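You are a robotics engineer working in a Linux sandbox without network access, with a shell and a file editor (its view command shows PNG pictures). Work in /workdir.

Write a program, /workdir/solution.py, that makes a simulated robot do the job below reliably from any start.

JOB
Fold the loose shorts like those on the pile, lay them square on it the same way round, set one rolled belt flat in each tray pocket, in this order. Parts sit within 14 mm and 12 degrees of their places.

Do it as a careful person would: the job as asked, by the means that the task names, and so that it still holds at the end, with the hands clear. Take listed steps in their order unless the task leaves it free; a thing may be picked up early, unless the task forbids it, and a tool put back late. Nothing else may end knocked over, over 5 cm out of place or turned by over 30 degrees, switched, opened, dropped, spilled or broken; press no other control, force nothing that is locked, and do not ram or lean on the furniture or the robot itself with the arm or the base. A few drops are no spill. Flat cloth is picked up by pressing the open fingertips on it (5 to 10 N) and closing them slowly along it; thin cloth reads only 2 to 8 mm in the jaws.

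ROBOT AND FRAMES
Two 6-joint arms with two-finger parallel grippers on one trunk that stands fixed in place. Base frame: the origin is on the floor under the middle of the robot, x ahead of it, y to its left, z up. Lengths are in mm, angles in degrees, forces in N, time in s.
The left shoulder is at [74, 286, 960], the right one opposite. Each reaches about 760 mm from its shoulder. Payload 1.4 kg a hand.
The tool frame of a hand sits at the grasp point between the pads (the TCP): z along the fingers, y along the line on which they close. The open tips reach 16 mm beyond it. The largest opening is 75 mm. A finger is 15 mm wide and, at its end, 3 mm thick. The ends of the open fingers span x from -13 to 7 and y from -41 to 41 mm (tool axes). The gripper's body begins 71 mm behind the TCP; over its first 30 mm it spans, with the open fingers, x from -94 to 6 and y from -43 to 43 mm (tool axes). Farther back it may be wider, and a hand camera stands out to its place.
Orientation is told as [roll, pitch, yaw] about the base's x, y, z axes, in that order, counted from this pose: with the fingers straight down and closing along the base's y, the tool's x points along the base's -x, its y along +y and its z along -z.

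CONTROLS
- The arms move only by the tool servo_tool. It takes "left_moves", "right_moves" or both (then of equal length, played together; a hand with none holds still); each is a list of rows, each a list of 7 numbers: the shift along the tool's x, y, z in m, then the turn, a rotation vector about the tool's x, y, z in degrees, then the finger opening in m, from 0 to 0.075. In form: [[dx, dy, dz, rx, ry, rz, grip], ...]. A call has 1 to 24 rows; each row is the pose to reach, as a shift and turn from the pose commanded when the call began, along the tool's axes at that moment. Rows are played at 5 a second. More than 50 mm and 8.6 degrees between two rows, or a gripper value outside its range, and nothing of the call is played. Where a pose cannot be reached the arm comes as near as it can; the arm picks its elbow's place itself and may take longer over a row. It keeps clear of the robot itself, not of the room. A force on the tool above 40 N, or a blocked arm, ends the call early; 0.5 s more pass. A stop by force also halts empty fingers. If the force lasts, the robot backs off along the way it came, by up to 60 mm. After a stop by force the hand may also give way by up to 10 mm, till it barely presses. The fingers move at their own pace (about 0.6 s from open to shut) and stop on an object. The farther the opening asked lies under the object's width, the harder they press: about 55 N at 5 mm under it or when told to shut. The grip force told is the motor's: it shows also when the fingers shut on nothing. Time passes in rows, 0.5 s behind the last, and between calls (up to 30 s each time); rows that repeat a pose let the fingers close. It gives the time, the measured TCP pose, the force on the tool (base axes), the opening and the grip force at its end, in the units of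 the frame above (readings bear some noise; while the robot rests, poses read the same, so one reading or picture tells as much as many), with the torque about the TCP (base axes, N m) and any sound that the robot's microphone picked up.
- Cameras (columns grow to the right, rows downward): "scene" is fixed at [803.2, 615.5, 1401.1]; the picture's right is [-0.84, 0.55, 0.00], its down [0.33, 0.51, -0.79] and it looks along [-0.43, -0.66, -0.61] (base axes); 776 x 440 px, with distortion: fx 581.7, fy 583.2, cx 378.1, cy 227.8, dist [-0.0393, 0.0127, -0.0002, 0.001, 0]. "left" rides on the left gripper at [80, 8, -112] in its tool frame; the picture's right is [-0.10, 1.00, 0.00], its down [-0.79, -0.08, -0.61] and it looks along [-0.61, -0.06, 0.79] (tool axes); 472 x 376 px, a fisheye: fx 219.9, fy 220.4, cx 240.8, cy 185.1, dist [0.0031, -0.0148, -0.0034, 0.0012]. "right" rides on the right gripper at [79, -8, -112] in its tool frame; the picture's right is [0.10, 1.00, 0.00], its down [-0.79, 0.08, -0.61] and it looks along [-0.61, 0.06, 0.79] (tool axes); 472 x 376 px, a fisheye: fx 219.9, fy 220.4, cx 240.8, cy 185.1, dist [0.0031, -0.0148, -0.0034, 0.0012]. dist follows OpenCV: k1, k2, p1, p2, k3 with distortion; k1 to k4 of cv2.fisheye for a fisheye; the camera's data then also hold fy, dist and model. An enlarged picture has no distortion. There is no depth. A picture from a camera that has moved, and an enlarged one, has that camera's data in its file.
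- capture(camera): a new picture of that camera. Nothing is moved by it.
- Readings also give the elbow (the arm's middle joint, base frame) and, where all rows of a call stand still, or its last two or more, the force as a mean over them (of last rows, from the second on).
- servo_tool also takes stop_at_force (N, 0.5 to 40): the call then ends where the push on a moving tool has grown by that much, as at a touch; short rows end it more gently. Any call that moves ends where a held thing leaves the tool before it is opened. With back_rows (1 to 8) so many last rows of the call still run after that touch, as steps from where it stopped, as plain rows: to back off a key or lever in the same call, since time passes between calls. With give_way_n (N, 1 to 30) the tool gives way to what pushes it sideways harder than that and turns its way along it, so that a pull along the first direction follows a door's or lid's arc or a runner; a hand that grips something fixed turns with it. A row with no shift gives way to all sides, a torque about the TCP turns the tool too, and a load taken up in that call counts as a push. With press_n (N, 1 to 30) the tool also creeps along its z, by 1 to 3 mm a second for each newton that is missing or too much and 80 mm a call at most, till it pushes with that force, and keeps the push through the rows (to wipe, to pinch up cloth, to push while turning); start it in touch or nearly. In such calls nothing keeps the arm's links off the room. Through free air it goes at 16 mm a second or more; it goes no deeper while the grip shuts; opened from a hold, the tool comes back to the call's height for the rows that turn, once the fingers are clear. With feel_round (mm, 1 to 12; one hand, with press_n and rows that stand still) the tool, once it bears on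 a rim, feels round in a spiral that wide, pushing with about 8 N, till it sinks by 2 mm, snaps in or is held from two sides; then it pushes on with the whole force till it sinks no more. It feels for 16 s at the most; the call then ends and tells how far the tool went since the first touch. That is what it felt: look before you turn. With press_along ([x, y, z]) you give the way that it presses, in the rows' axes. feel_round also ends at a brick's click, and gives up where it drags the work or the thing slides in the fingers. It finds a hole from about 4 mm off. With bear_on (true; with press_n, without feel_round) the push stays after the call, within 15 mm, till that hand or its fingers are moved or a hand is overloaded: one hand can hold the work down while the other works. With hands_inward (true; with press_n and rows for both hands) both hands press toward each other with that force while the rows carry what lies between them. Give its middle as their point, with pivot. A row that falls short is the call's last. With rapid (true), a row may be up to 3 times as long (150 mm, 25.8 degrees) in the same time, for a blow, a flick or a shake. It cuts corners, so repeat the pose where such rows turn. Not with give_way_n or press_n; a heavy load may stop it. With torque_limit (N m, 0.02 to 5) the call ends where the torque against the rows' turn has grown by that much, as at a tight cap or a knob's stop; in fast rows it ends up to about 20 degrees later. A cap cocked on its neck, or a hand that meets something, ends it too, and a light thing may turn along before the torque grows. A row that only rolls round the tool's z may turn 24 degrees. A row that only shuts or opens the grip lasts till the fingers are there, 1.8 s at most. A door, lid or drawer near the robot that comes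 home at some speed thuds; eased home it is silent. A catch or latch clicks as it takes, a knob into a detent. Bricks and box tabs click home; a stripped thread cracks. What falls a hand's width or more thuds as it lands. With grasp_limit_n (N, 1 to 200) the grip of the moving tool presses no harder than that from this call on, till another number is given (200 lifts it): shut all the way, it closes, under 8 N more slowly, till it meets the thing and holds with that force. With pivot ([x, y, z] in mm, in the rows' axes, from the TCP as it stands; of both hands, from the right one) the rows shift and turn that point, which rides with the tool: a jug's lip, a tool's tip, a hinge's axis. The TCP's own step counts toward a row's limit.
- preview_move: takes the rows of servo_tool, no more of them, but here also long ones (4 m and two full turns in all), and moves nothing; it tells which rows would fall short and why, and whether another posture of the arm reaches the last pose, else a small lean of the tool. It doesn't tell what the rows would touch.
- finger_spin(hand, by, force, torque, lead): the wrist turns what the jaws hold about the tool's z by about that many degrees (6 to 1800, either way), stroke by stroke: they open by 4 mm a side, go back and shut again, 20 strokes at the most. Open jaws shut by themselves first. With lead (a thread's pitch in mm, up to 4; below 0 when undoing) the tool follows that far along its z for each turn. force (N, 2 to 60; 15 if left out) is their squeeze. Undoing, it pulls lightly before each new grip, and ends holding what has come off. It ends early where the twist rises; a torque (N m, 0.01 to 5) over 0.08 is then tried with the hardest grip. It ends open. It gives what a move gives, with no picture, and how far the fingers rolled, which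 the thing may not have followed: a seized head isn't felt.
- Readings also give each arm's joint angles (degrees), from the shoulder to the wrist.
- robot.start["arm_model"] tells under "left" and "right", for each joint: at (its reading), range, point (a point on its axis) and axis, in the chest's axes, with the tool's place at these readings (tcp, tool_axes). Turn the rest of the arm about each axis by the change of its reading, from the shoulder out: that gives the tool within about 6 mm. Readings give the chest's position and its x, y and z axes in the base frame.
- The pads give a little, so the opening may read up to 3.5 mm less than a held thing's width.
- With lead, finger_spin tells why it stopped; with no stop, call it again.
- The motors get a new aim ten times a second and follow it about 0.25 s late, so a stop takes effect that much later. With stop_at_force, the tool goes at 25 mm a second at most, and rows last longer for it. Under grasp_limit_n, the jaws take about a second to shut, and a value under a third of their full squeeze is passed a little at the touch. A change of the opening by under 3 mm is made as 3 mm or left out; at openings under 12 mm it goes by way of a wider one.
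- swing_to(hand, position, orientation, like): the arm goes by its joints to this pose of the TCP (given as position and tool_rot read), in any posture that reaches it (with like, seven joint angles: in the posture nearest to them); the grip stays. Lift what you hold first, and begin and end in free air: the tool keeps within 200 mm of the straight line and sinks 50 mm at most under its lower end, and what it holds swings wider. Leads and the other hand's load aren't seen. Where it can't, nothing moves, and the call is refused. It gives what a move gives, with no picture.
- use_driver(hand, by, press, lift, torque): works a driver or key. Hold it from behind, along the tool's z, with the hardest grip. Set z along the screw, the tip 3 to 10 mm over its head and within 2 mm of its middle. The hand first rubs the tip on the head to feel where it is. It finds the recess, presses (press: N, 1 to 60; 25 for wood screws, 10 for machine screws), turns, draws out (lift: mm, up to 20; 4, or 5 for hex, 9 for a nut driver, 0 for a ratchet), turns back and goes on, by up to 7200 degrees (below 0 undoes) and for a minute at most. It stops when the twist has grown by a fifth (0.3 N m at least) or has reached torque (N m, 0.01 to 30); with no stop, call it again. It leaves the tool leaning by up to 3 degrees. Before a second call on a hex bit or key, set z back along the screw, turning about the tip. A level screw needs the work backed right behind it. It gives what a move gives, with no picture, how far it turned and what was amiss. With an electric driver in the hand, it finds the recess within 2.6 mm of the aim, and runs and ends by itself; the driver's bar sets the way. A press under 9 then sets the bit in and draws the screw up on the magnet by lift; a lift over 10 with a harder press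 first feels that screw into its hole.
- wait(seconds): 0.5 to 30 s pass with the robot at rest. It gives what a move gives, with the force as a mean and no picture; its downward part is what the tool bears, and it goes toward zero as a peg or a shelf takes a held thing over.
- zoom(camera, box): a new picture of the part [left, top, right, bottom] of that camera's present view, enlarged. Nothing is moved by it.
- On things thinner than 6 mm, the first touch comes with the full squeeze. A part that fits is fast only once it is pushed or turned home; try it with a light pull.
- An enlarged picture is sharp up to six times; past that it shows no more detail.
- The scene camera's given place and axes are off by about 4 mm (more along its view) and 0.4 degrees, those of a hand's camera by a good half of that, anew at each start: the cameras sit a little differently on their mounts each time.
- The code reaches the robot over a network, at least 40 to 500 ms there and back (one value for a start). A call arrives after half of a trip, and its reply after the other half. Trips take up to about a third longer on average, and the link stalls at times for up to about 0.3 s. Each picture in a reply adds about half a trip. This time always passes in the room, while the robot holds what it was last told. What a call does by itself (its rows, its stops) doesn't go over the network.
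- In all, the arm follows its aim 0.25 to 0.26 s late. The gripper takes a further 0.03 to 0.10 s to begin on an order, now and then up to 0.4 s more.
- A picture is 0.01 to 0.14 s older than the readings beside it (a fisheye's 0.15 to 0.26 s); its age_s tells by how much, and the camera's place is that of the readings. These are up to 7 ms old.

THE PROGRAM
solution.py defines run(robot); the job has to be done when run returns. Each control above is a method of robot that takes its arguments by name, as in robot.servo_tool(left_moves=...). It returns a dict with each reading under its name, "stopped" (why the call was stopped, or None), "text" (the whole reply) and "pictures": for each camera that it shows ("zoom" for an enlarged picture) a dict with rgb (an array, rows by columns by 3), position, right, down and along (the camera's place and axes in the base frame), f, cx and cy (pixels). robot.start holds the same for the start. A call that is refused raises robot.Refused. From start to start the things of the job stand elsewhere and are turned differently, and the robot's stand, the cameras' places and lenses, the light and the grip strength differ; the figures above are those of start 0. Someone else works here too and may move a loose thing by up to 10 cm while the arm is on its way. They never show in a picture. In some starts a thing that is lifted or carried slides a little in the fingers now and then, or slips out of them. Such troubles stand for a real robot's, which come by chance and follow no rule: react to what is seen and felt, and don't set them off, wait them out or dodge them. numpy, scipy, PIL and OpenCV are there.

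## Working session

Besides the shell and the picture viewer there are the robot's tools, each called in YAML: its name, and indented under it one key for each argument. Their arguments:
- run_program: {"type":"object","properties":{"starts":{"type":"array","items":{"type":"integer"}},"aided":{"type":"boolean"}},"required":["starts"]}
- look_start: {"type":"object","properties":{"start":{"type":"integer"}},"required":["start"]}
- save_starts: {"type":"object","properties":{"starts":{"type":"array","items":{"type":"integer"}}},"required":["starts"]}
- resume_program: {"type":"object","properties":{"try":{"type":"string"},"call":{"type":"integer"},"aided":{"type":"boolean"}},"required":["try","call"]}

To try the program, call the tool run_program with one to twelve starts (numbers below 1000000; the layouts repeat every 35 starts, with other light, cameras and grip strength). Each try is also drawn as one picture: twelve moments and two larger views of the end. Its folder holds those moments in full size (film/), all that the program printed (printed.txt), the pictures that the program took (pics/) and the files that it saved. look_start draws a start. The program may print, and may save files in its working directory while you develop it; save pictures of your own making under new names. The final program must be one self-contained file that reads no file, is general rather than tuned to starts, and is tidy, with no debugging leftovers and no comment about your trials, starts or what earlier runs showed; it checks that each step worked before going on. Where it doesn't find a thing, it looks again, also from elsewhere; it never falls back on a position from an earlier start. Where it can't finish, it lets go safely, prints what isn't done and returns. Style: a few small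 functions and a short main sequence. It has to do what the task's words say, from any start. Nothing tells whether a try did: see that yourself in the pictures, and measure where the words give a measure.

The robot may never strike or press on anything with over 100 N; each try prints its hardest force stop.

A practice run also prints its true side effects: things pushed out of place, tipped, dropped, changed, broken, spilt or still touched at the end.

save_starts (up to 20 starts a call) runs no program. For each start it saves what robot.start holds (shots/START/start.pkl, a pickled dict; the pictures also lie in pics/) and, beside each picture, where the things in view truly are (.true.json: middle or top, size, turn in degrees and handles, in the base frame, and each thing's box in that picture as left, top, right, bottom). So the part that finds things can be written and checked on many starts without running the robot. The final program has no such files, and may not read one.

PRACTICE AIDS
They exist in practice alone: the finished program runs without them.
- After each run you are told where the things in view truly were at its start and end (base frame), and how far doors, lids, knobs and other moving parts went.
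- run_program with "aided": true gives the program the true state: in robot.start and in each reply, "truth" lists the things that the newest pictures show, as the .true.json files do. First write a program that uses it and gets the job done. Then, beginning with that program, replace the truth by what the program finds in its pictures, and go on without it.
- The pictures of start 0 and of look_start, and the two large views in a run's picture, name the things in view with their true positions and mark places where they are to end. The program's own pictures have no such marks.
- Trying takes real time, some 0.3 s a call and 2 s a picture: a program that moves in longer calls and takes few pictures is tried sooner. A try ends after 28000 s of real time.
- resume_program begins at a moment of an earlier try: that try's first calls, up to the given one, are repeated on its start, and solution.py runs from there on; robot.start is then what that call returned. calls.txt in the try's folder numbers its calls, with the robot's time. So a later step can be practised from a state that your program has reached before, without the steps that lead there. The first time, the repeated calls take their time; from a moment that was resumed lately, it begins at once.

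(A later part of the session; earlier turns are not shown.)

run_program:
  starts: [5,0,2,14,30,26,18,12,6,31,25,20]
  aided: true

```text
start 5: the program ran to its end; ended at 122 s after 93 calls; force stops 0; side effects: none; picture: runs/058_start5/film.png
truly, at the start (base frame, mm): blue work shorts middle [489.0, 44.0, 773.0], its own corners (two of the hem, then the upper outer ends) [[443.0, 60.0, 741.0], [441.0, -54.0, 741.0], [548.0, -76.0, 747.0], [583.0, 44.0, 742.0]], the middle of its top edge [511.0, -30.0, 741.0], 18% lying open; orange tray middle [680.0, -356.0, 751.0], turned -85.0 degrees; rolled belt middle [352.0, -369.0, 758.0], turned -151.0 degrees; rolled belt middle [323.0, -481.0, 758.0], turned -66.0 degrees; rolled belt middle [530.0, -169.0, 758.0], turned -95.0 degrees; rolled belt middle [359.0, -256.0, 758.0], turned -165.0 degrees; clip body middle [320.0, -560.0, 759.0], turned -86.0 degrees; clip body middle [405.0, -564.0, 759.0], turned -97.0 degrees; clip body middle [490.0, -568.0, 759.0], turned -81.0 degrees; lot tag middle [565.0, -560.0, 759.0], turned -82.0 degrees
truly, at the end (base frame, mm): blue work shorts middle [489.0, 44.0, 773.0], its own corners (two of the hem, then the upper outer ends) [[443.0, 60.0, 741.0], [441.0, -54.0, 741.0], [548.0, -76.0, 747.0], [583.0, 44.0, 742.0]], the middle of its top edge [511.0, -30.0, 741.0], 18% lying open; orange tray middle [680.0, -356.0, 751.0], turned -85.0 degrees; rolled belt middle [352.0, -369.0, 758.0], turned -151.0 degrees; rolled belt middle [323.0, -481.0, 758.0], turned -66.0 degrees; rolled belt middle [530.0, -169.0, 758.0], turned -95.0 degrees; rolled belt middle [359.0, -256.0, 758.0], turned -165.0 degrees; clip body middle [320.0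, -560.0, 759.0], turned -86.0 degrees; clip body middle [405.0, -564.0, 759.0], turned -97.0 degrees; folded work shorts middle [532.0, 429.0, 764.0], turned -93.0 degrees; clip body middle [490.0, -568.0, 759.0], turned -81.0 degrees; folded work shorts middle [523.0, 420.0, 748.0], turned -95.0 degrees; lot tag middle [565.0, -560.0, 759.0], turned -82.0 degrees
== cal t 0 real 0
[[ 348.4 -375.7  776. ]
 [ 319.3 -486.8  776. ]
 [ 354.9 -262.9  776. ]
 [ 526.4 -175.6  776. ]
 [ 104.5  760.4  776. ]]
[[ 525.4 -160.9  776. ]
 [ 357.2 -251.7  776. ]
 [ 351.9 -364.5  776. ]
 [ 324.5 -476.6  776. ]] [ 672.7 -342.   751. ] 29.6868097782135
[-1.18  0.23  0.41  1.68 -0.71  0.49  0.    0.04  0.06  0.06  0.35  0.15  2.46 -0.64  0.34]
[ 0.82 -0.9   0.82 -1.75 -1.65 -1.66 -0.    0.08  0.02  0.08  0.22  0.44 -3.19 -1.54  2.06]
{'left': array([-0.4 ,  0.08, -0.04,  2.15,  0.58, -2.12]), 'right': array([-0.09,  0.01, -0.04,  0.71,  1.59, -0.98]), 'scene': array([ 0.18,  0.32, -0.15,  3.51, -1.69,  1.61])}
end t=119.6 l p=[ 364.   564.2 1080.3] e=[3.1 0.4 0.3] re=[ 3.7 -3.9 -0.3] w=0.0 q=[-40  26  46  84  90   0]
end t=119.6 r p=[ 360.3 -439.9 1079.7] e=[ 1.1 -0.6 -0.3] re=[0.1 0.1 0.1] w=0.0 q=[-25   4  78  74  91   2]
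left hand would fall short: row 2 (row 2: the arm is stretched; short by 134.0 mm and 0.0 degrees; no clear posture reaches the last pose from here)
== end t 119.6 real 170

start 0: the program ran to its end; ended at 112 s after 93 calls; force stops 0; side effects: none; picture: runs/058_start0/film.png
truly, at the start (base frame, mm): blue work shorts middle [502.0, 260.0, 773.0], its own corners (two of the hem, then the upper outer ends) [[454.0, 252.0, 741.0], [507.0, 150.0, 741.0], [611.0, 182.0, 747.0], [585.0, 304.0, 742.0]], the middle of its top edge [557.0, 205.0, 741.0], 18% lying open; orange tray middle [664.0, -195.0, 751.0], turned 157.0 degrees; rolled belt middle [431.0, -27.0, 758.0], turned 160.0 degrees; rolled belt middle [360.0, -319.0, 758.0], turned 90.0 degrees; rolled belt middle [483.0, -180.0, 758.0], turned -83.0 degrees; rolled belt middle [498.0, -279.0, 758.0], turned -80.0 degrees; clip body middle [370.0, -410.0, 759.0], turned -86.0 degrees; looped wire rope middle [380.0, -715.0, 759.0], turned -90.0 degrees; clip body middle [455.0, -414.0, 759.0], turned -97.0 degrees; rope rest middle [380.0, -700.0, 747.0], turned -90.0 degrees; clip body middle [540.0, -418.0, 759.0], turned -81.0 degrees
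truly, at the end (base frame, mm): blue work shorts middle [502.0, 260.0, 773.0], its own corners (two of the hem, then the upper outer ends) [[454.0, 252.0, 741.0], [507.0, 150.0, 741.0], [611.0, 182.0, 747.0], [585.0, 304.0, 742.0]], the middle of its top edge [557.0, 205.0, 741.0], 18% lying open; orange tray middle [664.0, -195.0, 751.0], turned 157.0 degrees; rolled belt middle [431.0, -27.0, 758.0], turned 160.0 degrees; rolled belt middle [360.0, -319.0, 758.0], turned 90.0 degrees; rolled belt middle [483.0, -180.0, 758.0], turned -83.0 degrees; rolled belt middle [498.0, -279.0, 758.0], turned -80.0 degrees; clip body middle [370.0, -410.0, 759.0], turned -86.0 degrees; folded work shorts middle [502.0, 572.0, 764.0], turned -95.0 degrees; clip body middle [455.0, -414.0, 759.0], turned -97.0 degrees; folded work shorts middle [493.0, 566.0, 748.0], turned -97.0 degrees; clip body middle [540.0, -418.0, 759.0], turned -81.0 degrees; looped wire rope middle [380.0, -715.0, 759.0], turned -90.0 degrees; lot tag middle [615.0, -410.0, 759.0], turned -82.0 degrees; rope rest middle [380.0, -700.0, 747.0], turned -90.0 degrees
== cal t 0 real 0
[[ 483.1 -172.   776. ]
 [ 430.8  -21.2  776. ]
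 [ 498.1 -269.8  776. ]
 [ 360.9 -309.7  776. ]
 [ 662.1 -186.2  751. ]]
[[ 490.4 -273.4  776. ]
 [ 474.1 -175.1  776. ]
 [ 353.1 -316.   776. ]
 [ 419.4  -23.6  776. ]] [ 652.7 -188.   751. ] 28.30009698867798
[-0.91  0.26  0.06  3.03 -1.26  0.45 -0.    0.04  0.02  0.12  0.09  0.22  1.69  0.9  -0.57]
[ 1.21 -0.66  0.1   1.71  1.61  2.02 -0.    0.06  0.    0.24  0.13  0.12 -0.14 -1.03 -0.88]
{'left': array([-0.22,  0.21,  0.12,  0.85,  2.43,  0.24]), 'right': array([-0.02,  0.06,  0.03,  1.02,  1.14, -2.89]), 'scene': array([ 0.16,  0.2 , -0.05,  2.49, -1.56,  1.06])}
end t=109.9 l p=[ 392.4  520.4 1080.7] e=[-1.1 -0.4  0.7] re=[ 2.7 -4.1 -0.2] w=0.0 q=[-32  26  46  83  91   0]
end t=109.9 r p=[ 358.8 -440.4 1079. ] e=[-0.3 -1.1 -1. ] re=[-0.2  0.4  0.2] w=0.0 q=[-26   3  78  71  88  -2]
left hand would fall short: row 2 (row 2: the arm is stretched; short by 146.0 mm and 0.0 degrees; no clear posture reaches the last pose from here)
== end t 109.9 real 168

start 2: the program ran to its end; ended at 118 s after 93 calls; force stops 0; side effects: none; picture: runs/058_start2/film.png
truly, at the start (base frame, mm): blue work shorts middle [331.0, 276.0, 773.0], its own corners (two of the hem, then the upper outer ends) [[285.0, 292.0, 741.0], [285.0, 177.0, 741.0], [392.0, 156.0, 747.0], [425.0, 278.0, 742.0]], the middle of its top edge [354.0, 202.0, 741.0], 18% lying open; orange tray middle [600.0, 76.0, 751.0], turned -22.0 degrees; rolled belt middle [284.0, -268.0, 758.0], turned -61.0 degrees; rolled belt middle [427.0, -108.0, 758.0], turned -57.0 degrees; rolled belt middle [430.0, 30.0, 758.0], turned 175.0 degrees; rolled belt middle [310.0, 85.0, 758.0], turned 119.0 degrees; clip body middle [220.0, -360.0, 759.0], turned -86.0 degrees; clip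 body middle [305.0, -364.0, 759.0], turned -97.0 degrees; clip body middle [390.0, -368.0, 759.0], turned -81.0 degrees; lot tag middle [465.0, -360.0, 759.0], turned -82.0 degrees
truly, at the end (base frame, mm): blue work shorts middle [331.0, 276.0, 773.0], its own corners (two of the hem, then the upper outer ends) [[285.0, 292.0, 741.0], [285.0, 177.0, 741.0], [392.0, 156.0, 747.0], [425.0, 278.0, 742.0]], the middle of its top edge [354.0, 202.0, 741.0], 18% lying open; orange tray middle [600.0, 76.0, 751.0], turned -22.0 degrees; rolled belt middle [284.0, -268.0, 758.0], turned -61.0 degrees; rolled belt middle [427.0, -108.0, 758.0], turned -57.0 degrees; rolled belt middle [430.0, 30.0, 758.0], turned 175.0 degrees; rolled belt middle [310.0, 85.0, 758.0], turned 119.0 degrees; folded work shorts middle [391.0, 665.0, 764.0], turned -85.0 degrees; clip body middle [390.0, -368.0, 759.0], turned -81.0 degrees; clip body middle [305.0, -364.0, 759.0], turned -97.0 degrees; folded work shorts middle [385.0, 655.0, 748.0], turned -87.0 degrees; lot tag middle [465.0, -360.0, 759.0], turned -82.0 degrees; clip body middle [220.0, -360.0, 759.0], turned -86.0 degrees; looped wire rope middle [230.0, -665.0, 759.0], turned -90.0 degrees; rope rest middle [230.0, -650.0, 747.0], turned -90.0 degrees; leaflet middle [639.0, -650.0, 873.0], turned -90.0 degrees
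== cal t 0 real 0
[[ 422.7 -102.4  776. ]
 [ 425.    37.3  776. ]
 [ 302.7   92.8  776. ]
 [ 278.3 -266.3  776. ]
 [ 597.8   84.7  751. ]]
[[ 421.1   35.2  776. ]
 [ 420.9 -102.   776. ]
 [ 299.2   88.   776. ]
 [ 281.4 -264.4  776. ]] [588.8  85.8 751. ] 30.685337781906128
[-1.28  0.57 -0.22  2.99 -0.57  0.91  0.    0.01 -0.    0.09 -0.13  0.13  1.57  1.39 -1.49]
[ 0.73 -0.33  0.03 -0.41 -1.38 -2.43 -0.    0.04  0.01  0.16  0.05  0.12 -1.41 -1.68 -0.48]
{'left': array([ 0.05,  0.13,  0.04,  1.1 ,  0.54, -0.82]), 'right': array([-0.03,  0.01, -0.01, -0.2 ,  1.95, -2.22]), 'scene': array([-0.03, -0.11, -0.08, -0.24,  0.1 ,  1.82])}
end t=115.1 l p=[ 332.6  591.9 1081.1] e=[ 0.1 -1.   1.1] re=[ 3.6 -3.2 -0.2] w=0.0 q=[-45  26  46  84  90  -1]
end t=115.1 r p=[ 359.4 -440.7 1080. ] e=[ 0.2 -1.2  0. ] re=[ 0.2  0.3 -0.1] w=0.0 q=[-25   3  78  73  91   2]
left hand would fall short: row 2 (row 2: the arm is stretched; short by 143.0 mm and 0.0 degrees; no clear posture reaches the last pose from here)
== end t 115.1 real 168

start 14: the program ran to its end; ended at 107 s after 93 calls; force stops 0; side effects: none; picture: runs/058_start14/film.png
truly, at the start (base frame, mm): blue work shorts middle [492.0, 488.0, 773.0], its own corners (two of the hem, then the upper outer ends) [[444.0, 482.0, 741.0], [493.0, 378.0, 741.0], [598.0, 406.0, 747.0], [576.0, 529.0, 742.0]], the middle of its top edge [544.0, 431.0, 741.0], 18% lying open; orange tray middle [658.0, 125.0, 751.0], turned -70.0 degrees; rolled belt middle [300.0, 254.0, 758.0], turned 9.0 degrees; rolled belt middle [263.0, -30.0, 758.0], turned 149.0 degrees; rolled belt middle [369.0, 88.0, 758.0], turned -110.0 degrees; rolled belt middle [509.0, -71.0, 758.0], turned -16.0 degrees; clip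 body middle [270.0, -160.0, 759.0], turned -86.0 degrees; clip body middle [355.0, -164.0, 759.0], turned -97.0 degrees; clip body middle [440.0, -168.0, 759.0], turned -81.0 degrees; lot tag middle [515.0, -160.0, 759.0], turned -82.0 degrees
truly, at the end (base frame, mm): blue work shorts middle [492.0, 488.0, 773.0], its own corners (two of the hem, then the upper outer ends) [[444.0, 482.0, 741.0], [493.0, 378.0, 741.0], [598.0, 406.0, 747.0], [576.0, 529.0, 742.0]], the middle of its top edge [544.0, 431.0, 741.0], 18% lying open; orange tray middle [658.0, 125.0, 751.0], turned -70.0 degrees; rolled belt middle [300.0, 254.0, 758.0], turned 9.0 degrees; rolled belt middle [263.0, -30.0, 758.0], turned 149.0 degrees; rolled belt middle [369.0, 88.0, 758.0], turned -110.0 degrees; rolled belt middle [509.0, -71.0, 758.0], turned -16.0 degrees; looped wire rope middle [280.0, -465.0, 759.0], turned -90.0 degrees; rope rest middle [280.0, -450.0, 747.0], turned -90.0 degrees; leaflet middle [689.0, -450.0, 873.0], turned -90.0 degrees; clip body middle [355.0, -164.0, 759.0], turned -97.0 degrees; clip body middle [440.0, -168.0, 759.0], turned -81.0 degrees; clip body middle [270.0, -160.0, 759.0], turned -86.0 degrees; clip saddle middle [360.0, -730.0, 744.0], turned -85.0 degrees
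== cal t 0 real 0
[[362.   92.2 776. ]
 [502.8 -67.  776. ]
 [256.3 -27.3 776. ]
 [291.7 257.7 776. ]
 [651.7 130.1 751. ]]
[[372.1  87.4 776. ]
 [509.7 -72.8 776. ]
 [264.9 -29.6 776. ]
 [305.2 254.7 776. ]] [659.1 121.  751. ] 29.944674730300903
[ 1.46 -0.7   0.34 -3.08  2.33  0.39 -0.    0.07 -0.01  0.09 -0.    0.41 -3.55  2.44  0.59]
[-1.06  0.2   0.11 -0.25 -2.04  2.76 -0.    0.02 -0.03  0.06 -0.03  0.26  1.75 -1.97  0.15]
{'left': array([-0.24,  0.13,  0.08,  0.5 ,  2.28,  0.7 ]), 'right': array([ 0.02, -0.12, -0.09,  0.68,  1.14,  1.07]), 'scene': array([-0.16,  0.33,  0.15,  2.85,  2.4 , -0.72])}
end t=104.8 l p=[ 296.2  618.6 1078.8] e=[-1.7 -2.8 -1.2] re=[ 6.  -4.5  0.1] w=0.0 q=[-54  22  54  83  88   0]
end t=104.8 r p=[ 360.3 -440.1 1080.1] e=[ 1.1 -0.4  0.1] re=[ 0.   0.2 -0. ] w=0.0 q=[-23   2  79  73  92  -2]
left hand would fall short: row 2 (row 2: the arm is stretched; short by 85.0 mm and 0.0 degrees; no clear posture reaches the last pose from here)
== end t 104.8 real 159

start 30: the program ran to its end; ended at 97 s after 93 calls; force stops 0; side effects: none; picture: runs/058_start30/film.png
truly, at the start (base frame, mm): blue work shorts middle [477.0, 528.0, 773.0], its own corners (two of the hem, then the upper outer ends) [[429.0, 537.0, 741.0], [444.0, 423.0, 741.0], [552.0, 416.0, 747.0], [570.0, 541.0, 742.0]], the middle of its top edge [509.0, 457.0, 741.0], 18% lying open; orange tray middle [703.0, 32.0, 751.0], turned -54.0 degrees; rolled belt middle [357.0, -5.0, 758.0], turned 134.0 degrees; rolled belt middle [500.0, -77.0, 758.0], turned 36.0 degrees; rolled belt middle [539.0, 293.0, 758.0], turned -92.0 degrees; rolled belt middle [503.0, 212.0, 758.0], turned 11.0 degrees; looped wire rope middle [380.0, -465.0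, 759.0], turned -90.0 degrees; rope rest middle [380.0, -450.0, 747.0], turned -90.0 degrees; clip body middle [370.0, -160.0, 759.0], turned -86.0 degrees; clip body middle [455.0, -164.0, 759.0], turned -97.0 degrees; clip body middle [540.0, -168.0, 759.0], turned -81.0 degrees; clip saddle middle [375.0, -730.0, 744.0], turned -96.0 degrees; clip saddle middle [460.0, -730.0, 744.0], turned -85.0 degrees; lot tag middle [615.0, -160.0, 759.0], turned -82.0 degrees
truly, at the end (base frame, mm): blue work shorts middle [477.0, 528.0, 773.0], its own corners (two of the hem, then the upper outer ends) [[429.0, 537.0, 741.0], [444.0, 423.0, 741.0], [552.0, 416.0, 747.0], [570.0, 541.0, 742.0]], the middle of its top edge [509.0, 457.0, 741.0], 18% lying open; orange tray middle [703.0, 32.0, 751.0], turned -54.0 degrees; rolled belt middle [357.0, -5.0, 758.0], turned 134.0 degrees; rolled belt middle [500.0, -77.0, 758.0], turned 36.0 degrees; rolled belt middle [539.0, 293.0, 758.0], turned -92.0 degrees; rolled belt middle [503.0, 212.0, 758.0], turned 11.0 degrees; looped wire rope middle [380.0, -465.0, 759.0], turned -90.0 degrees; rope rest middle [380.0, -450.0, 747.0], turned -90.0 degrees; clip body middle [370.0, -160.0, 759.0], turned -86.0 degrees; clip body middle [455.0, -164.0, 759.0], turned -97.0 degrees; clip saddle middle [375.0, -730.0, 744.0], turned -96.0 degrees
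== cal t 0 real 0
[[508.2 209.9 776. ]
 [363.4  -6.8 776. ]
 [505.7 -79.7 776. ]
 [544.5 289.2 776. ]
 [709.7  28.7 751. ]]
[[512.9 205.7 776. ]
 [503.3 -81.7 776. ]
 [551.7 285.5 776. ]
 [362.9  -6.6 776. ]] [706.9  21.5 751. ] 25.504718542099
[ 2.51  0.21 -0.72 -3.27  3.38 -1.8   0.    0.04 -0.01  0.17  0.35  0.15 -3.38  0.73 -1.  ]
[-1.39 -0.24  0.52 -0.46 -1.    5.29 -0.    0.06  0.01  0.1   0.13  0.13  3.03  0.01  2.5 ]
{'left': array([ 0.07,  0.14,  0.1 ,  0.52,  1.2 , -2.87]), 'right': array([-0.09, -0.07,  0.06, -0.99,  1.81, -0.69]), 'scene': array([ 0.05, -0.02,  0.21, -1.04, -0.57,  1.08])}
end t=95.6 l p=[ 293.6  623.3 1078.7] e=[-1.  -0.6 -1.3] re=[ 6.6 -4.6  0.1] w=0.0 q=[-56  22  54  83  86   2]
end t=95.6 r p=[ 359.9 -440.1 1079.3] e=[ 0.9 -0.7 -0.7] re=[-0.3  0.2 -0.1] w=0.0 q=[-23   2  80  72  91  -5]
left hand would fall short: row 2 (row 2: the arm is stretched; short by 80.0 mm and 0.0 degrees; no clear posture reaches the last pose from here)
== end t 95.6 real 143

start 26: the program ran to its end; ended at 114 s after 93 calls; force stops 0; side effects: none; picture: runs/058_start26/film.png
truly, at the start (base frame, mm): blue work shorts middle [386.0, 301.0, 773.0], its own corners (two of the hem, then the upper outer ends) [[339.0, 311.0, 741.0], [351.0, 197.0, 741.0], [460.0, 188.0, 747.0], [479.0, 312.0, 742.0]], the middle of its top edge [417.0, 230.0, 741.0], 18% lying open; orange tray middle [506.0, -256.0, 751.0], turned -172.0 degrees; rolled belt middle [602.0, -121.0, 758.0], turned 91.0 degrees; rolled belt middle [361.0, -302.0, 758.0], turned -130.0 degrees; rolled belt middle [277.0, 46.0, 758.0], turned -60.0 degrees; rolled belt middle [420.0, -67.0, 758.0], turned 40.0 degrees; clip body middle [270.0, -410.0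, 759.0], turned -86.0 degrees; clip body middle [355.0, -414.0, 759.0], turned -97.0 degrees; looped wire rope middle [280.0, -715.0, 759.0], turned -90.0 degrees; clip body middle [440.0, -418.0, 759.0], turned -81.0 degrees; rope rest middle [280.0, -700.0, 747.0], turned -90.0 degrees; lot tag middle [515.0, -410.0, 759.0], turned -82.0 degrees
truly, at the end (base frame, mm): blue work shorts middle [386.0, 301.0, 773.0], its own corners (two of the hem, then the upper outer ends) [[339.0, 311.0, 741.0], [351.0, 197.0, 741.0], [460.0, 188.0, 747.0], [479.0, 312.0, 742.0]], the middle of its top edge [417.0, 230.0, 741.0], 18% lying open; orange tray middle [506.0, -256.0, 751.0], turned -172.0 degrees; rolled belt middle [602.0, -121.0, 758.0], turned 91.0 degrees; rolled belt middle [361.0, -302.0, 758.0], turned -130.0 degrees; rolled belt middle [277.0, 46.0, 758.0], turned -60.0 degrees; rolled belt middle [420.0, -67.0, 758.0], turned 40.0 degrees; clip body middle [355.0, -414.0, 759.0], turned -97.0 degrees; clip body middle [440.0, -418.0, 759.0], turned -81.0 degrees; clip body middle [270.0, -410.0, 759.0], turned -86.0 degrees; lot tag middle [515.0, -410.0, 759.0], turned -82.0 degrees; folded work shorts middle [499.0, 618.0, 764.0], turned -102.0 degrees; folded work shorts middle [495.0, 616.0, 748.0], turned -105.0 degrees; looped wire rope middle [280.0, -715.0, 759.0], turned -90.0 degrees; rope rest middle [280.0, -700.0, 747.0], turned -90.0 degrees
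== cal t 0 real 0
[[ 347.3 -302.   776. ]
 [ 407.6  -64.5  776. ]
 [ 590.9 -121.7  776. ]
 [ 263.4   50.9  776. ]
 [ 495.7 -256.7  751. ]]
[[ 401.9  -74.8  776. ]
 [ 340.4 -310.   776. ]
 [ 579.9 -131.7  776. ]
 [ 261.4   39.7  776. ]] [ 484.2 -264.   751. ] 32.14621901512146
[ 0.34  0.09  0.15  1.12 -3.13 -2.51 -0.    0.05  0.03  0.11  0.12  0.14 -1.09  1.24 -1.05]
[-0.96  0.06  0.05  5.59  0.49 -1.16  0.    0.05  0.01  0.18  0.28  0.04  2.53 -0.53 -0.42]
{'left': array([ 0.03,  0.04,  0.  ,  1.21, -1.7 , -5.22]), 'right': array([-0.12, -0.  , -0.02,  0.22,  0.21, -3.95]), 'scene': array([-0.15, -0.29,  0.11, -2.87,  1.06,  1.26])}
end t=112.0 l p=[ 369.1  548.1 1080.5] e=[-3.5 -1.4  0.5] re=[ 3.8 -4.4 -0.1] w=0.0 q=[-38  24  49  83  93   2]
end t=112.0 r p=[ 357.8 -439.8 1079.8] e=[-1.3 -0.3 -0.2] re=[ 0.4  0.5 -0.3] w=0.0 q=[-24   2  78  68  89   1]
left hand would fall short: row 2 (row 2: the arm is stretched; short by 131.0 mm and 0.0 degrees; no clear posture reaches the last pose from here)
== end t 112.0 real 164

start 18: the program ran to its end; ended at 104 s after 93 calls; force stops 0; side effects: none; picture: runs/058_start18/film.png
truly, at the start (base frame, mm): blue work shorts middle [365.0, 428.0, 773.0], its own corners (two of the hem, then the upper outer ends) [[317.0, 436.0, 741.0], [335.0, 323.0, 741.0], [444.0, 320.0, 747.0], [458.0, 445.0, 742.0]], the middle of its top edge [399.0, 359.0, 741.0], 18% lying open; orange tray middle [554.0, -72.0, 751.0], turned 17.0 degrees; rolled belt middle [393.0, -68.0, 758.0], turned -9.0 degrees; rolled belt middle [310.0, -4.0, 758.0], turned 97.0 degrees; rolled belt middle [228.0, -153.0, 758.0], turned 10.0 degrees; rolled belt middle [465.0, 175.0, 758.0], turned -117.0 degrees; looped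 wire rope middle [230.0, -565.0, 759.0], turned -90.0 degrees; rope rest middle [230.0, -550.0, 747.0], turned -90.0 degrees; clip body middle [305.0, -264.0, 759.0], turned -97.0 degrees; clip body middle [220.0, -260.0, 759.0], turned -86.0 degrees; clip body middle [390.0, -268.0, 759.0], turned -81.0 degrees; lot tag middle [465.0, -260.0, 759.0], turned -82.0 degrees; leaflet middle [639.0, -550.0, 873.0], turned -90.0 degrees
truly, at the end (base frame, mm): blue work shorts middle [365.0, 428.0, 773.0], its own corners (two of the hem, then the upper outer ends) [[317.0, 436.0, 741.0], [335.0, 323.0, 741.0], [444.0, 320.0, 747.0], [458.0, 445.0, 742.0]], the middle of its top edge [399.0, 359.0, 741.0], 18% lying open; orange tray middle [554.0, -72.0, 751.0], turned 17.0 degrees; rolled belt middle [393.0, -68.0, 758.0], turned -9.0 degrees; rolled belt middle [310.0, -4.0, 758.0], turned 97.0 degrees; rolled belt middle [228.0, -153.0, 758.0], turned 10.0 degrees; rolled belt middle [465.0, 175.0, 758.0], turned -117.0 degrees; looped wire rope middle [230.0, -565.0, 759.0], turned -90.0 degrees; rope rest middle [230.0, -550.0, 747.0], turned -90.0 degrees; clip body middle [390.0, -268.0, 759.0], turned -81.0 degrees; clip body middle [305.0, -264.0, 759.0], turned -97.0 degrees; folded work shorts middle [412.0, 791.0, 764.0], turned -67.0 degrees; lot tag middle [465.0, -260.0, 759.0], turned -82.0 degrees; leaflet middle [639.0, -550.0, 873.0], turned -90.0 degrees; folded work shorts middle [402.0, 792.0, 748.0], turned -70.0 degrees; clip body middle [220.0, -260.0, 759.0], turned -86.0 degrees
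== cal t 0 real 0
[[ 387.6  -69.1  776. ]
 [ 303.5   -5.2  776. ]
 [ 222.6 -155.   776. ]
 [ 458.9  175.3  776. ]]
[[ 313.4   -5.6  776. ]
 [ 396.6  -69.6  776. ]
 [ 469.5  172.3  776. ]
 [ 231.6 -155.1  776. ]] [554.7 -74.  751. ] 28.408732891082764
[ 0.61  0.07 -0.75 -1.51  0.77  0.7   0.    0.04  0.02  0.17  0.14  0.14 -1.15  0.3  -0.67]
[-0.36  0.11  0.23 -1.97 -0.37 -1.27  0.    0.06 -0.    0.04  0.04  0.28 -0.45 -0.52  2.44]
{'left': array([-0.05,  0.18,  0.16, -0.69,  2.44, -2.46]), 'right': array([-0.07,  0.17,  0.01,  2.38,  0.65,  0.58]), 'scene': array([-0.17,  0.26,  0.02,  2.51,  1.62, -0.87])}
end t=101.8 l p=[ 326.5  595.  1079.4] e=[ 0.1 -3.3 -0.6] re=[ 5.3 -4.6  0.1] w=0.0 q=[-48  23  53  83  89   0]
end t=101.8 r p=[ 359.3 -440.6 1080.2] e=[ 0.3 -1.1  0.2] re=[-0.2  0.1 -0.2] w=0.0 q=[-24   2  79  74  90   1]
left hand would fall short: row 2 (row 2: the arm is stretched; short by 95.0 mm and 0.0 degrees; no clear posture reaches the last pose from here)
== end t 101.8 real 155

start 12: the program ran to its end; ended at 92 s after 93 calls; force stops 0; side effects: none; picture: runs/058_start12/film.png
truly, at the start (base frame, mm): blue work shorts middle [535.0, 284.0, 773.0], its own corners (two of the hem, then the upper outer ends) [[490.0, 301.0, 741.0], [485.0, 187.0, 741.0], [592.0, 163.0, 747.0], [629.0, 282.0, 742.0]], the middle of its top edge [555.0, 210.0, 741.0], 18% lying open; orange tray middle [747.0, -97.0, 751.0], turned -113.0 degrees; rolled belt middle [395.0, -151.0, 758.0], turned -91.0 degrees; rolled belt middle [405.0, -302.0, 758.0], turned 138.0 degrees; rolled belt middle [400.0, 39.0, 758.0], turned 73.0 degrees; rolled belt middle [551.0, -195.0, 758.0], turned 5.0 degrees; clip body middle [370.0, -410.0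, 759.0], turned -86.0 degrees; clip body middle [455.0, -414.0, 759.0], turned -97.0 degrees; clip body middle [540.0, -418.0, 759.0], turned -81.0 degrees; lot tag middle [615.0, -410.0, 759.0], turned -82.0 degrees
truly, at the end (base frame, mm): blue work shorts middle [535.0, 284.0, 773.0], its own corners (two of the hem, then the upper outer ends) [[490.0, 301.0, 741.0], [485.0, 187.0, 741.0], [592.0, 163.0, 747.0], [629.0, 282.0, 742.0]], the middle of its top edge [555.0, 210.0, 741.0], 18% lying open; orange tray middle [747.0, -97.0, 751.0], turned -113.0 degrees; rolled belt middle [395.0, -151.0, 758.0], turned -91.0 degrees; rolled belt middle [405.0, -302.0, 758.0], turned 138.0 degrees; rolled belt middle [400.0, 39.0, 758.0], turned 73.0 degrees; rolled belt middle [551.0, -195.0, 758.0], turned 5.0 degrees; clip body middle [370.0, -410.0, 759.0], turned -86.0 degrees; clip body middle [455.0, -414.0, 759.0], turned -97.0 degrees; clip body middle [540.0, -418.0, 759.0], turned -81.0 degrees; folded work shorts middle [556.0, 660.0, 764.0], turned -88.0 degrees; looped wire rope middle [380.0, -715.0, 759.0], turned -90.0 degrees; folded work shorts middle [549.0, 647.0, 748.0], turned -91.0 degrees; lot tag middle [615.0, -410.0, 759.0], turned -82.0 degrees; rope rest middle [380.0, -700.0, 747.0], turned -90.0 degrees
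== cal t 0 real 0
[[ 403.9   42.9  776. ]
 [ 399.1 -146.6  776. ]
 [ 408.5 -297.1  776. ]
 [ 553.9 -189.8  776. ]
 [ 750.3  -91.4  751. ]]
[[ 397.3 -147.5  776. ]
 [ 551.9 -189.9  776. ]
 [ 408.  -299.7  776. ]
 [ 399.7   42.6  776. ]] [743.8 -89.8 751. ] 23.986024618148804
[-0.06 -0.01  0.33 -0.72  1.33  0.32  0.    0.05  0.04  0.05 -0.05  0.35  1.44  0.42  2.33]
[ 0.96 -1.1   0.7  -2.21  1.12  0.68 -0.    0.09 -0.01  0.15  0.01  0.33 -1.07 -0.31  2.55]
{'left': array([-0.28,  0.06,  0.06, -0.44,  1.42, -0.87]), 'right': array([-0.17,  0.03, -0.07,  2.27,  0.51, -1.17]), 'scene': array([ 0.01, -0.14, -0.1 , -0.73,  0.41,  0.62])}
end t=90.3 l p=[ 369.4  548.4 1080.1] e=[-2.3 -2.2  0.1] re=[ 4.  -4.6 -0. ] w=0.0 q=[-38  23  52  83  89   0]
end t=90.3 r p=[ 360.1 -440.3 1080.3] e=[ 1.  -0.9  0.3] re=[ 0.1 -0.  -0.1] w=0.0 q=[-25   3  78  74  88   0]
left hand would fall short: row 2 (row 2: the arm is stretched; short by 105.0 mm and 0.0 degrees; no clear posture reaches the last pose from here)
== end t 90.3 real 148

start 6: the program ran to its end; ended at 106 s after 93 calls; force stops 0; side effects: none; picture: runs/058_start6/film.png
truly, at the start (base frame, mm): blue work shorts middle [404.0, 463.0, 773.0], its own corners (two of the hem, then the upper outer ends) [[358.0, 479.0, 741.0], [358.0, 364.0, 741.0], [465.0, 344.0, 747.0], [498.0, 465.0, 742.0]], the middle of its top edge [427.0, 389.0, 741.0], 18% lying open; orange tray middle [599.0, 197.0, 751.0], turned -8.0 degrees; rolled belt middle [391.0, 131.0, 758.0], turned 175.0 degrees; rolled belt middle [455.0, -28.0, 758.0], turned 33.0 degrees; rolled belt middle [309.0, -52.0, 758.0], turned 38.0 degrees; rolled belt middle [603.0, 49.0, 758.0], turned -49.0 degrees; looped wire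 rope middle [330.0, -515.0, 759.0], turned -90.0 degrees; rope rest middle [330.0, -500.0, 747.0], turned -90.0 degrees; clip body middle [320.0, -210.0, 759.0], turned -86.0 degrees; clip body middle [405.0, -214.0, 759.0], turned -97.0 degrees; clip body middle [490.0, -218.0, 759.0], turned -81.0 degrees; lot tag middle [565.0, -210.0, 759.0], turned -82.0 degrees
truly, at the end (base frame, mm): blue work shorts middle [404.0, 463.0, 773.0], its own corners (two of the hem, then the upper outer ends) [[358.0, 479.0, 741.0], [358.0, 364.0, 741.0], [465.0, 344.0, 747.0], [498.0, 465.0, 742.0]], the middle of its top edge [427.0, 389.0, 741.0], 18% lying open; orange tray middle [599.0, 197.0, 751.0], turned -8.0 degrees; rolled belt middle [391.0, 131.0, 758.0], turned 175.0 degrees; rolled belt middle [455.0, -28.0, 758.0], turned 33.0 degrees; rolled belt middle [309.0, -52.0, 758.0], turned 38.0 degrees; rolled belt middle [603.0, 49.0, 758.0], turned -49.0 degrees; looped wire rope middle [330.0, -515.0, 759.0], turned -90.0 degrees; rope rest middle [330.0, -500.0, 747.0], turned -90.0 degrees; clip body middle [405.0, -214.0, 759.0], turned -97.0 degrees; clip body middle [320.0, -210.0, 759.0], turned -86.0 degrees; clip body middle [490.0, -218.0, 759.0], turned -81.0 degrees; lot tag middle [565.0, -210.0, 759.0], turned -82.0 degrees
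== cal t 0 real 0
[[ 446.9  -14.8  776. ]
 [ 597.4   62.2  776. ]
 [ 298.2  -36.9  776. ]
 [ 382.4  147.9  776. ]
 [ 150.9 1194.6  776. ]
 [ 594.4  211.5  751. ]]
[[397.2 126.  776. ]
 [606.7  43.4 776. ]
 [312.7 -55.8 776. ]
 [458.3 -33.  776. ]] [602.8 189.8 751. ] 32.475743770599365
[ 0.17 -0.66  0.15 -3.06 -1.85  1.96  0.    0.08  0.01  0.1  -0.03  0.12 -2.05  2.76  1.06]
[-0.4  -0.98  1.06 -1.98  0.24 -4.2   0.    0.09 -0.    0.13 -0.03  0.38  0.64 -0.61  1.88]
{'left': array([-0.14,  0.22,  0.12,  0.55,  2.07,  0.65]), 'right': array([-0.29,  0.17,  0.01,  1.63,  0.49, -2.89]), 'scene': array([-0.61, -0.03,  0.02, -0.24,  6.15, -1.71])}
end t=103.8 l p=[ 252.2  650.2 1081.4] e=[-0.2 -0.4  1.4] re=[ 6.8 -3.6  0.1] w=0.0 q=[-60  22  53  83  92  -1]
end t=103.8 r p=[ 360.4 -440.5 1080. ] e=[ 1.4 -0.9 -0. ] re=[-0.3  0.1 -0.2] w=0.0 q=[-24   3  78  74  90   4]
left hand would fall short: row 2 (row 2: the arm is stretched; short by 82.0 mm and 0.0 degrees; no clear posture reaches the last pose from here)
== end t 103.8 real 155

start 31: the program ran to its end; ended at 109 s after 93 calls; force stops 0; side effects: none; picture: runs/058_start31/film.png
truly, at the start (base frame, mm): blue work shorts middle [517.0, 449.0, 773.0], its own corners (two of the hem, then the upper outer ends) [[476.0, 476.0, 741.0], [446.0, 365.0, 741.0], [545.0, 318.0, 747.0], [608.0, 427.0, 742.0]], the middle of its top edge [520.0, 372.0, 741.0], 18% lying open; orange tray middle [565.0, 185.0, 751.0], turned -83.0 degrees; rolled belt middle [392.0, 267.0, 758.0], turned -95.0 degrees; rolled belt middle [324.0, -1.0, 758.0], turned 100.0 degrees; rolled belt middle [356.0, 89.0, 758.0], turned -64.0 degrees; rolled belt middle [379.0, -128.0, 758.0], turned 81.0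 degrees; clip body middle [320.0, -210.0, 759.0], turned -86.0 degrees; clip body middle [405.0, -214.0, 759.0], turned -97.0 degrees; clip body middle [490.0, -218.0, 759.0], turned -81.0 degrees; lot tag middle [565.0, -210.0, 759.0], turned -82.0 degrees
truly, at the end (base frame, mm): blue work shorts middle [517.0, 449.0, 773.0], its own corners (two of the hem, then the upper outer ends) [[476.0, 476.0, 741.0], [446.0, 365.0, 741.0], [545.0, 318.0, 747.0], [608.0, 427.0, 742.0]], the middle of its top edge [520.0, 372.0, 741.0], 18% lying open; orange tray middle [565.0, 185.0, 751.0], turned -83.0 degrees; rolled belt middle [392.0, 267.0, 758.0], turned -95.0 degrees; rolled belt middle [324.0, -1.0, 758.0], turned 100.0 degrees; rolled belt middle [356.0, 89.0, 758.0], turned -64.0 degrees; rolled belt middle [379.0, -128.0, 758.0], turned 81.0 degrees; looped wire rope middle [330.0, -515.0, 759.0], turned -90.0 degrees; rope rest middle [330.0, -500.0, 747.0], turned -90.0 degrees; clip body middle [405.0, -214.0, 759.0], turned -97.0 degrees; clip body middle [320.0, -210.0, 759.0], turned -86.0 degrees; folded work shorts middle [490.0, 774.0, 764.0], turned -100.0 degrees; clip body middle [490.0, -218.0, 759.0], turned -81.0 degrees; folded work shorts middle [484.0, 771.0, 748.0], turned -103.0 degrees; lot tag middle [565.0, -210.0, 759.0], turned -82.0 degrees
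== cal t 0 real 0
[[ 318.2   -7.3  776. ]
 [ 350.5   83.   776. ]
 [ 385.7  259.9  776. ]
 [ 370.5 -131.8  776. ]
 [ 559.3  178.4  751. ]]
[[ 358.4   87.5  776. ]
 [ 325.2   -2.5  776. ]
 [ 395.1  265.1  776. ]
 [ 378.5 -128.6  776. ]] [565.3 181.1 751. ] 29.652638912200928
[ 0.46  0.31 -0.61 -0.95  0.05  2.2  -0.    0.06 -0.01  0.09  0.24  0.1  -0.91  1.74 -0.18]
[-0.92  0.03 -0.08 -0.49 -1.96  0.41  0.    0.05  0.01  0.09  0.22  0.05 -0.83 -2.62 -0.31]
{'left': array([-0.11,  0.1 ,  0.06, -0.3 ,  1.26, -0.89]), 'right': array([ 0.01,  0.01, -0.02,  0.72,  1.37, -0.81]), 'scene': array([ 0.01,  0.3 , -0.03,  3.44,  0.07,  0.54])}
end t=106.4 l p=[ 301.9  620.4 1082. ] e=[ 3.7 -1.1  2. ] re=[ 5.3 -4.  -0.1] w=0.0 q=[-53  24  49  84  90  -1]
end t=106.4 r p=[ 360.3 -439.1 1079.6] e=[ 1.2  0.4 -0.4] re=[-0.1  0.4  0.1] w=0.0 q=[-23   3  78  73  92   0]
left hand would fall short: row 2 (row 2: the arm is stretched; short by 97.0 mm and 0.0 degrees; no clear posture reaches the last pose from here)
== end t 106.4 real 167

start 25: the program ran to its end; ended at 104 s after 93 calls; force stops 0; side effects: none; picture: runs/058_start25/film.png
truly, at the start (base frame, mm): blue work shorts middle [535.0, 323.0, 773.0], its own corners (two of the hem, then the upper outer ends) [[487.0, 321.0, 741.0], [529.0, 214.0, 741.0], [636.0, 234.0, 747.0], [622.0, 359.0, 742.0]], the middle of its top edge [584.0, 263.0, 741.0], 18% lying open; orange tray middle [678.0, -60.0, 751.0], turned 129.0 degrees; rolled belt middle [428.0, 27.0, 758.0], turned -6.0 degrees; rolled belt middle [312.0, -273.0, 758.0], turned 7.0 degrees; rolled belt middle [330.0, -106.0, 758.0], turned -79.0 degrees; rolled belt middle [495.0, -82.0, 758.0], turned 103.0 degrees; clip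 body middle [320.0, -360.0, 759.0], turned -86.0 degrees; clip body middle [405.0, -364.0, 759.0], turned -97.0 degrees; clip body middle [490.0, -368.0, 759.0], turned -81.0 degrees; lot tag middle [565.0, -360.0, 759.0], turned -82.0 degrees
truly, at the end (base frame, mm): blue work shorts middle [535.0, 323.0, 773.0], its own corners (two of the hem, then the upper outer ends) [[487.0, 321.0, 741.0], [529.0, 214.0, 741.0], [636.0, 234.0, 747.0], [622.0, 359.0, 742.0]], the middle of its top edge [584.0, 263.0, 741.0], 18% lying open; orange tray middle [678.0, -60.0, 751.0], turned 129.0 degrees; rolled belt middle [428.0, 27.0, 758.0], turned -6.0 degrees; rolled belt middle [312.0, -273.0, 758.0], turned 7.0 degrees; rolled belt middle [330.0, -106.0, 758.0], turned -79.0 degrees; rolled belt middle [495.0, -82.0, 758.0], turned 103.0 degrees; clip body middle [320.0, -360.0, 759.0], turned -86.0 degrees; clip body middle [405.0, -364.0, 759.0], turned -97.0 degrees; looped wire rope middle [330.0, -665.0, 759.0], turned -90.0 degrees; folded work shorts middle [522.0, 664.0, 764.0], turned -96.0 degrees; clip body middle [490.0, -368.0, 759.0], turned -81.0 degrees; folded work shorts middle [514.0, 659.0, 748.0], turned -99.0 degrees; rope rest middle [330.0, -650.0, 747.0], turned -90.0 degrees; lot tag middle [565.0, -360.0, 759.0], turned -82.0 degrees
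== cal t 0 real 0
[[ 489.8  -71.   776. ]
 [ 423.    40.3  776. ]
 [ 325.5  -95.1  776. ]
 [ 307.6 -262.8  776. ]
 [ 675.   -47.7  751. ]]
[[ 500.2  -68.4  776. ]
 [ 431.6   39.6  776. ]
 [ 337.9  -96.7  776. ]
 [ 324.3 -263.1  776. ]] [681.2 -40.2 751. ] 31.389450311660767
[-1.59  0.14 -0.15  0.51  0.1  -1.52 -0.    0.04  0.02  0.05  0.03  0.1   1.36  0.65  0.2 ]
[ 1.91 -0.41 -0.31 -4.3   0.23  1.66 -0.    0.05  0.02  0.14  0.34  0.4  -2.89 -1.23  1.2 ]
{'left': array([-0.04,  0.04,  0.08, -0.73,  0.49, -0.05]), 'right': array([-0.04, -0.06, -0.04,  0.38,  1.86,  0.48]), 'scene': array([-0.04,  0.29, -0.16,  2.84,  0.44,  1.34])}
end t=101.7 l p=[ 351.6  574.  1080.6] e=[-1.3  1.5  0.6] re=[ 4.  -4.1 -0. ] w=0.0 q=[-41  25  49  84  89   1]
end t=101.7 r p=[ 360.5 -440.4 1079.2] e=[ 1.4 -0.9 -0.8] re=[-0. -0.  0.] w=0.0 q=[-26   3  79  76  89  -1]
left hand would fall short: row 2 (row 2: the arm is stretched; short by 116.0 mm and 0.0 degrees; no clear posture reaches the last pose from here)
== end t 101.7 real 156

start 20: the program ran to its end; ended at 101 s after 93 calls; force stops 0; side effects: none; picture: runs/058_start20/film.png
truly, at the start (base frame, mm): blue work shorts middle [395.0, 304.0, 773.0], its own corners (two of the hem, then the upper outer ends) [[351.0, 324.0, 741.0], [338.0, 211.0, 741.0], [442.0, 178.0, 747.0], [489.0, 294.0, 742.0]], the middle of its top edge [410.0, 228.0, 741.0], 18% lying open; orange tray middle [659.0, -167.0, 751.0], turned 42.0 degrees; rolled belt middle [368.0, -118.0, 758.0], turned -26.0 degrees; rolled belt middle [354.0, 42.0, 758.0], turned 5.0 degrees; rolled belt middle [479.0, -50.0, 758.0], turned 61.0 degrees; rolled belt middle [502.0, -238.0, 758.0], turned -80.0 degrees; clip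 body middle [320.0, -360.0, 759.0], turned -86.0 degrees; clip body middle [405.0, -364.0, 759.0], turned -97.0 degrees; clip body middle [490.0, -368.0, 759.0], turned -81.0 degrees; lot tag middle [565.0, -360.0, 759.0], turned -82.0 degrees
truly, at the end (base frame, mm): blue work shorts middle [395.0, 304.0, 773.0], its own corners (two of the hem, then the upper outer ends) [[351.0, 324.0, 741.0], [338.0, 211.0, 741.0], [442.0, 178.0, 747.0], [489.0, 294.0, 742.0]], the middle of its top edge [410.0, 228.0, 741.0], 18% lying open; orange tray middle [659.0, -167.0, 751.0], turned 42.0 degrees; rolled belt middle [368.0, -118.0, 758.0], turned -26.0 degrees; rolled belt middle [354.0, 42.0, 758.0], turned 5.0 degrees; rolled belt middle [479.0, -50.0, 758.0], turned 61.0 degrees; rolled belt middle [502.0, -238.0, 758.0], turned -80.0 degrees; clip body middle [320.0, -360.0, 759.0], turned -86.0 degrees; clip body middle [405.0, -364.0, 759.0], turned -97.0 degrees; looped wire rope middle [330.0, -665.0, 759.0], turned -90.0 degrees; folded work shorts middle [527.0, 652.0, 764.0], turned -108.0 degrees; clip body middle [490.0, -368.0, 759.0], turned -81.0 degrees; folded work shorts middle [526.0, 653.0, 748.0], turned -111.0 degrees; rope rest middle [330.0, -650.0, 747.0], turned -90.0 degrees; lot tag middle [565.0, -360.0, 759.0], turned -82.0 degrees
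== cal t 0 real 0
[[ 350.    41.7  776. ]
 [ 475.7  -51.1  776. ]
 [ 364.8 -120.2  776. ]
 [ 500.8 -241.1  776. ]
 [ 657.7 -168.1  751. ]]
[[ 476.3  -38.5  776. ]
 [ 368.  -109.2  776. ]
 [ 505.2 -225.5  776. ]
 [ 350.    49.9  776. ]] [ 656.6 -150.2  751. ] 33.62500357627869
[-1.43 -0.43  0.52  1.57  0.31 -3.02 -0.    0.06  0.02  0.11  0.04  0.21  2.27 -0.76 -1.54]
[ 1.33 -0.54 -0.   -2.47  0.    3.83  0.    0.09  0.    0.11  0.06  0.14 -2.2  -0.2   0.77]
{'left': array([-0.17,  0.11,  0.15, -0.61, -0.14, -2.46]), 'right': array([ 0.07, -0.06, -0.08,  2.11,  0.34, -2.51]), 'scene': array([-0.27,  0.02, -0.17,  0.65,  2.52,  0.11])}
end t=98.9 l p=[ 361.1  563.8 1080.6] e=[0.5 0.  0.6] re=[ 4.  -4.1 -0.2] w=0.0 q=[-40  26  46  84  89   2]
end t=98.9 r p=[ 360.  -440.6 1079.5] e=[ 1.  -1.1 -0.5] re=[ 0.1 -0.1 -0.2] w=0.0 q=[-26   3  78  75  89  -3]
left hand would fall short: row 2 (row 2: the arm is stretched; short by 136.0 mm and 0.0 degrees; no clear posture reaches the last pose from here)
== end t 98.9 real 161
```

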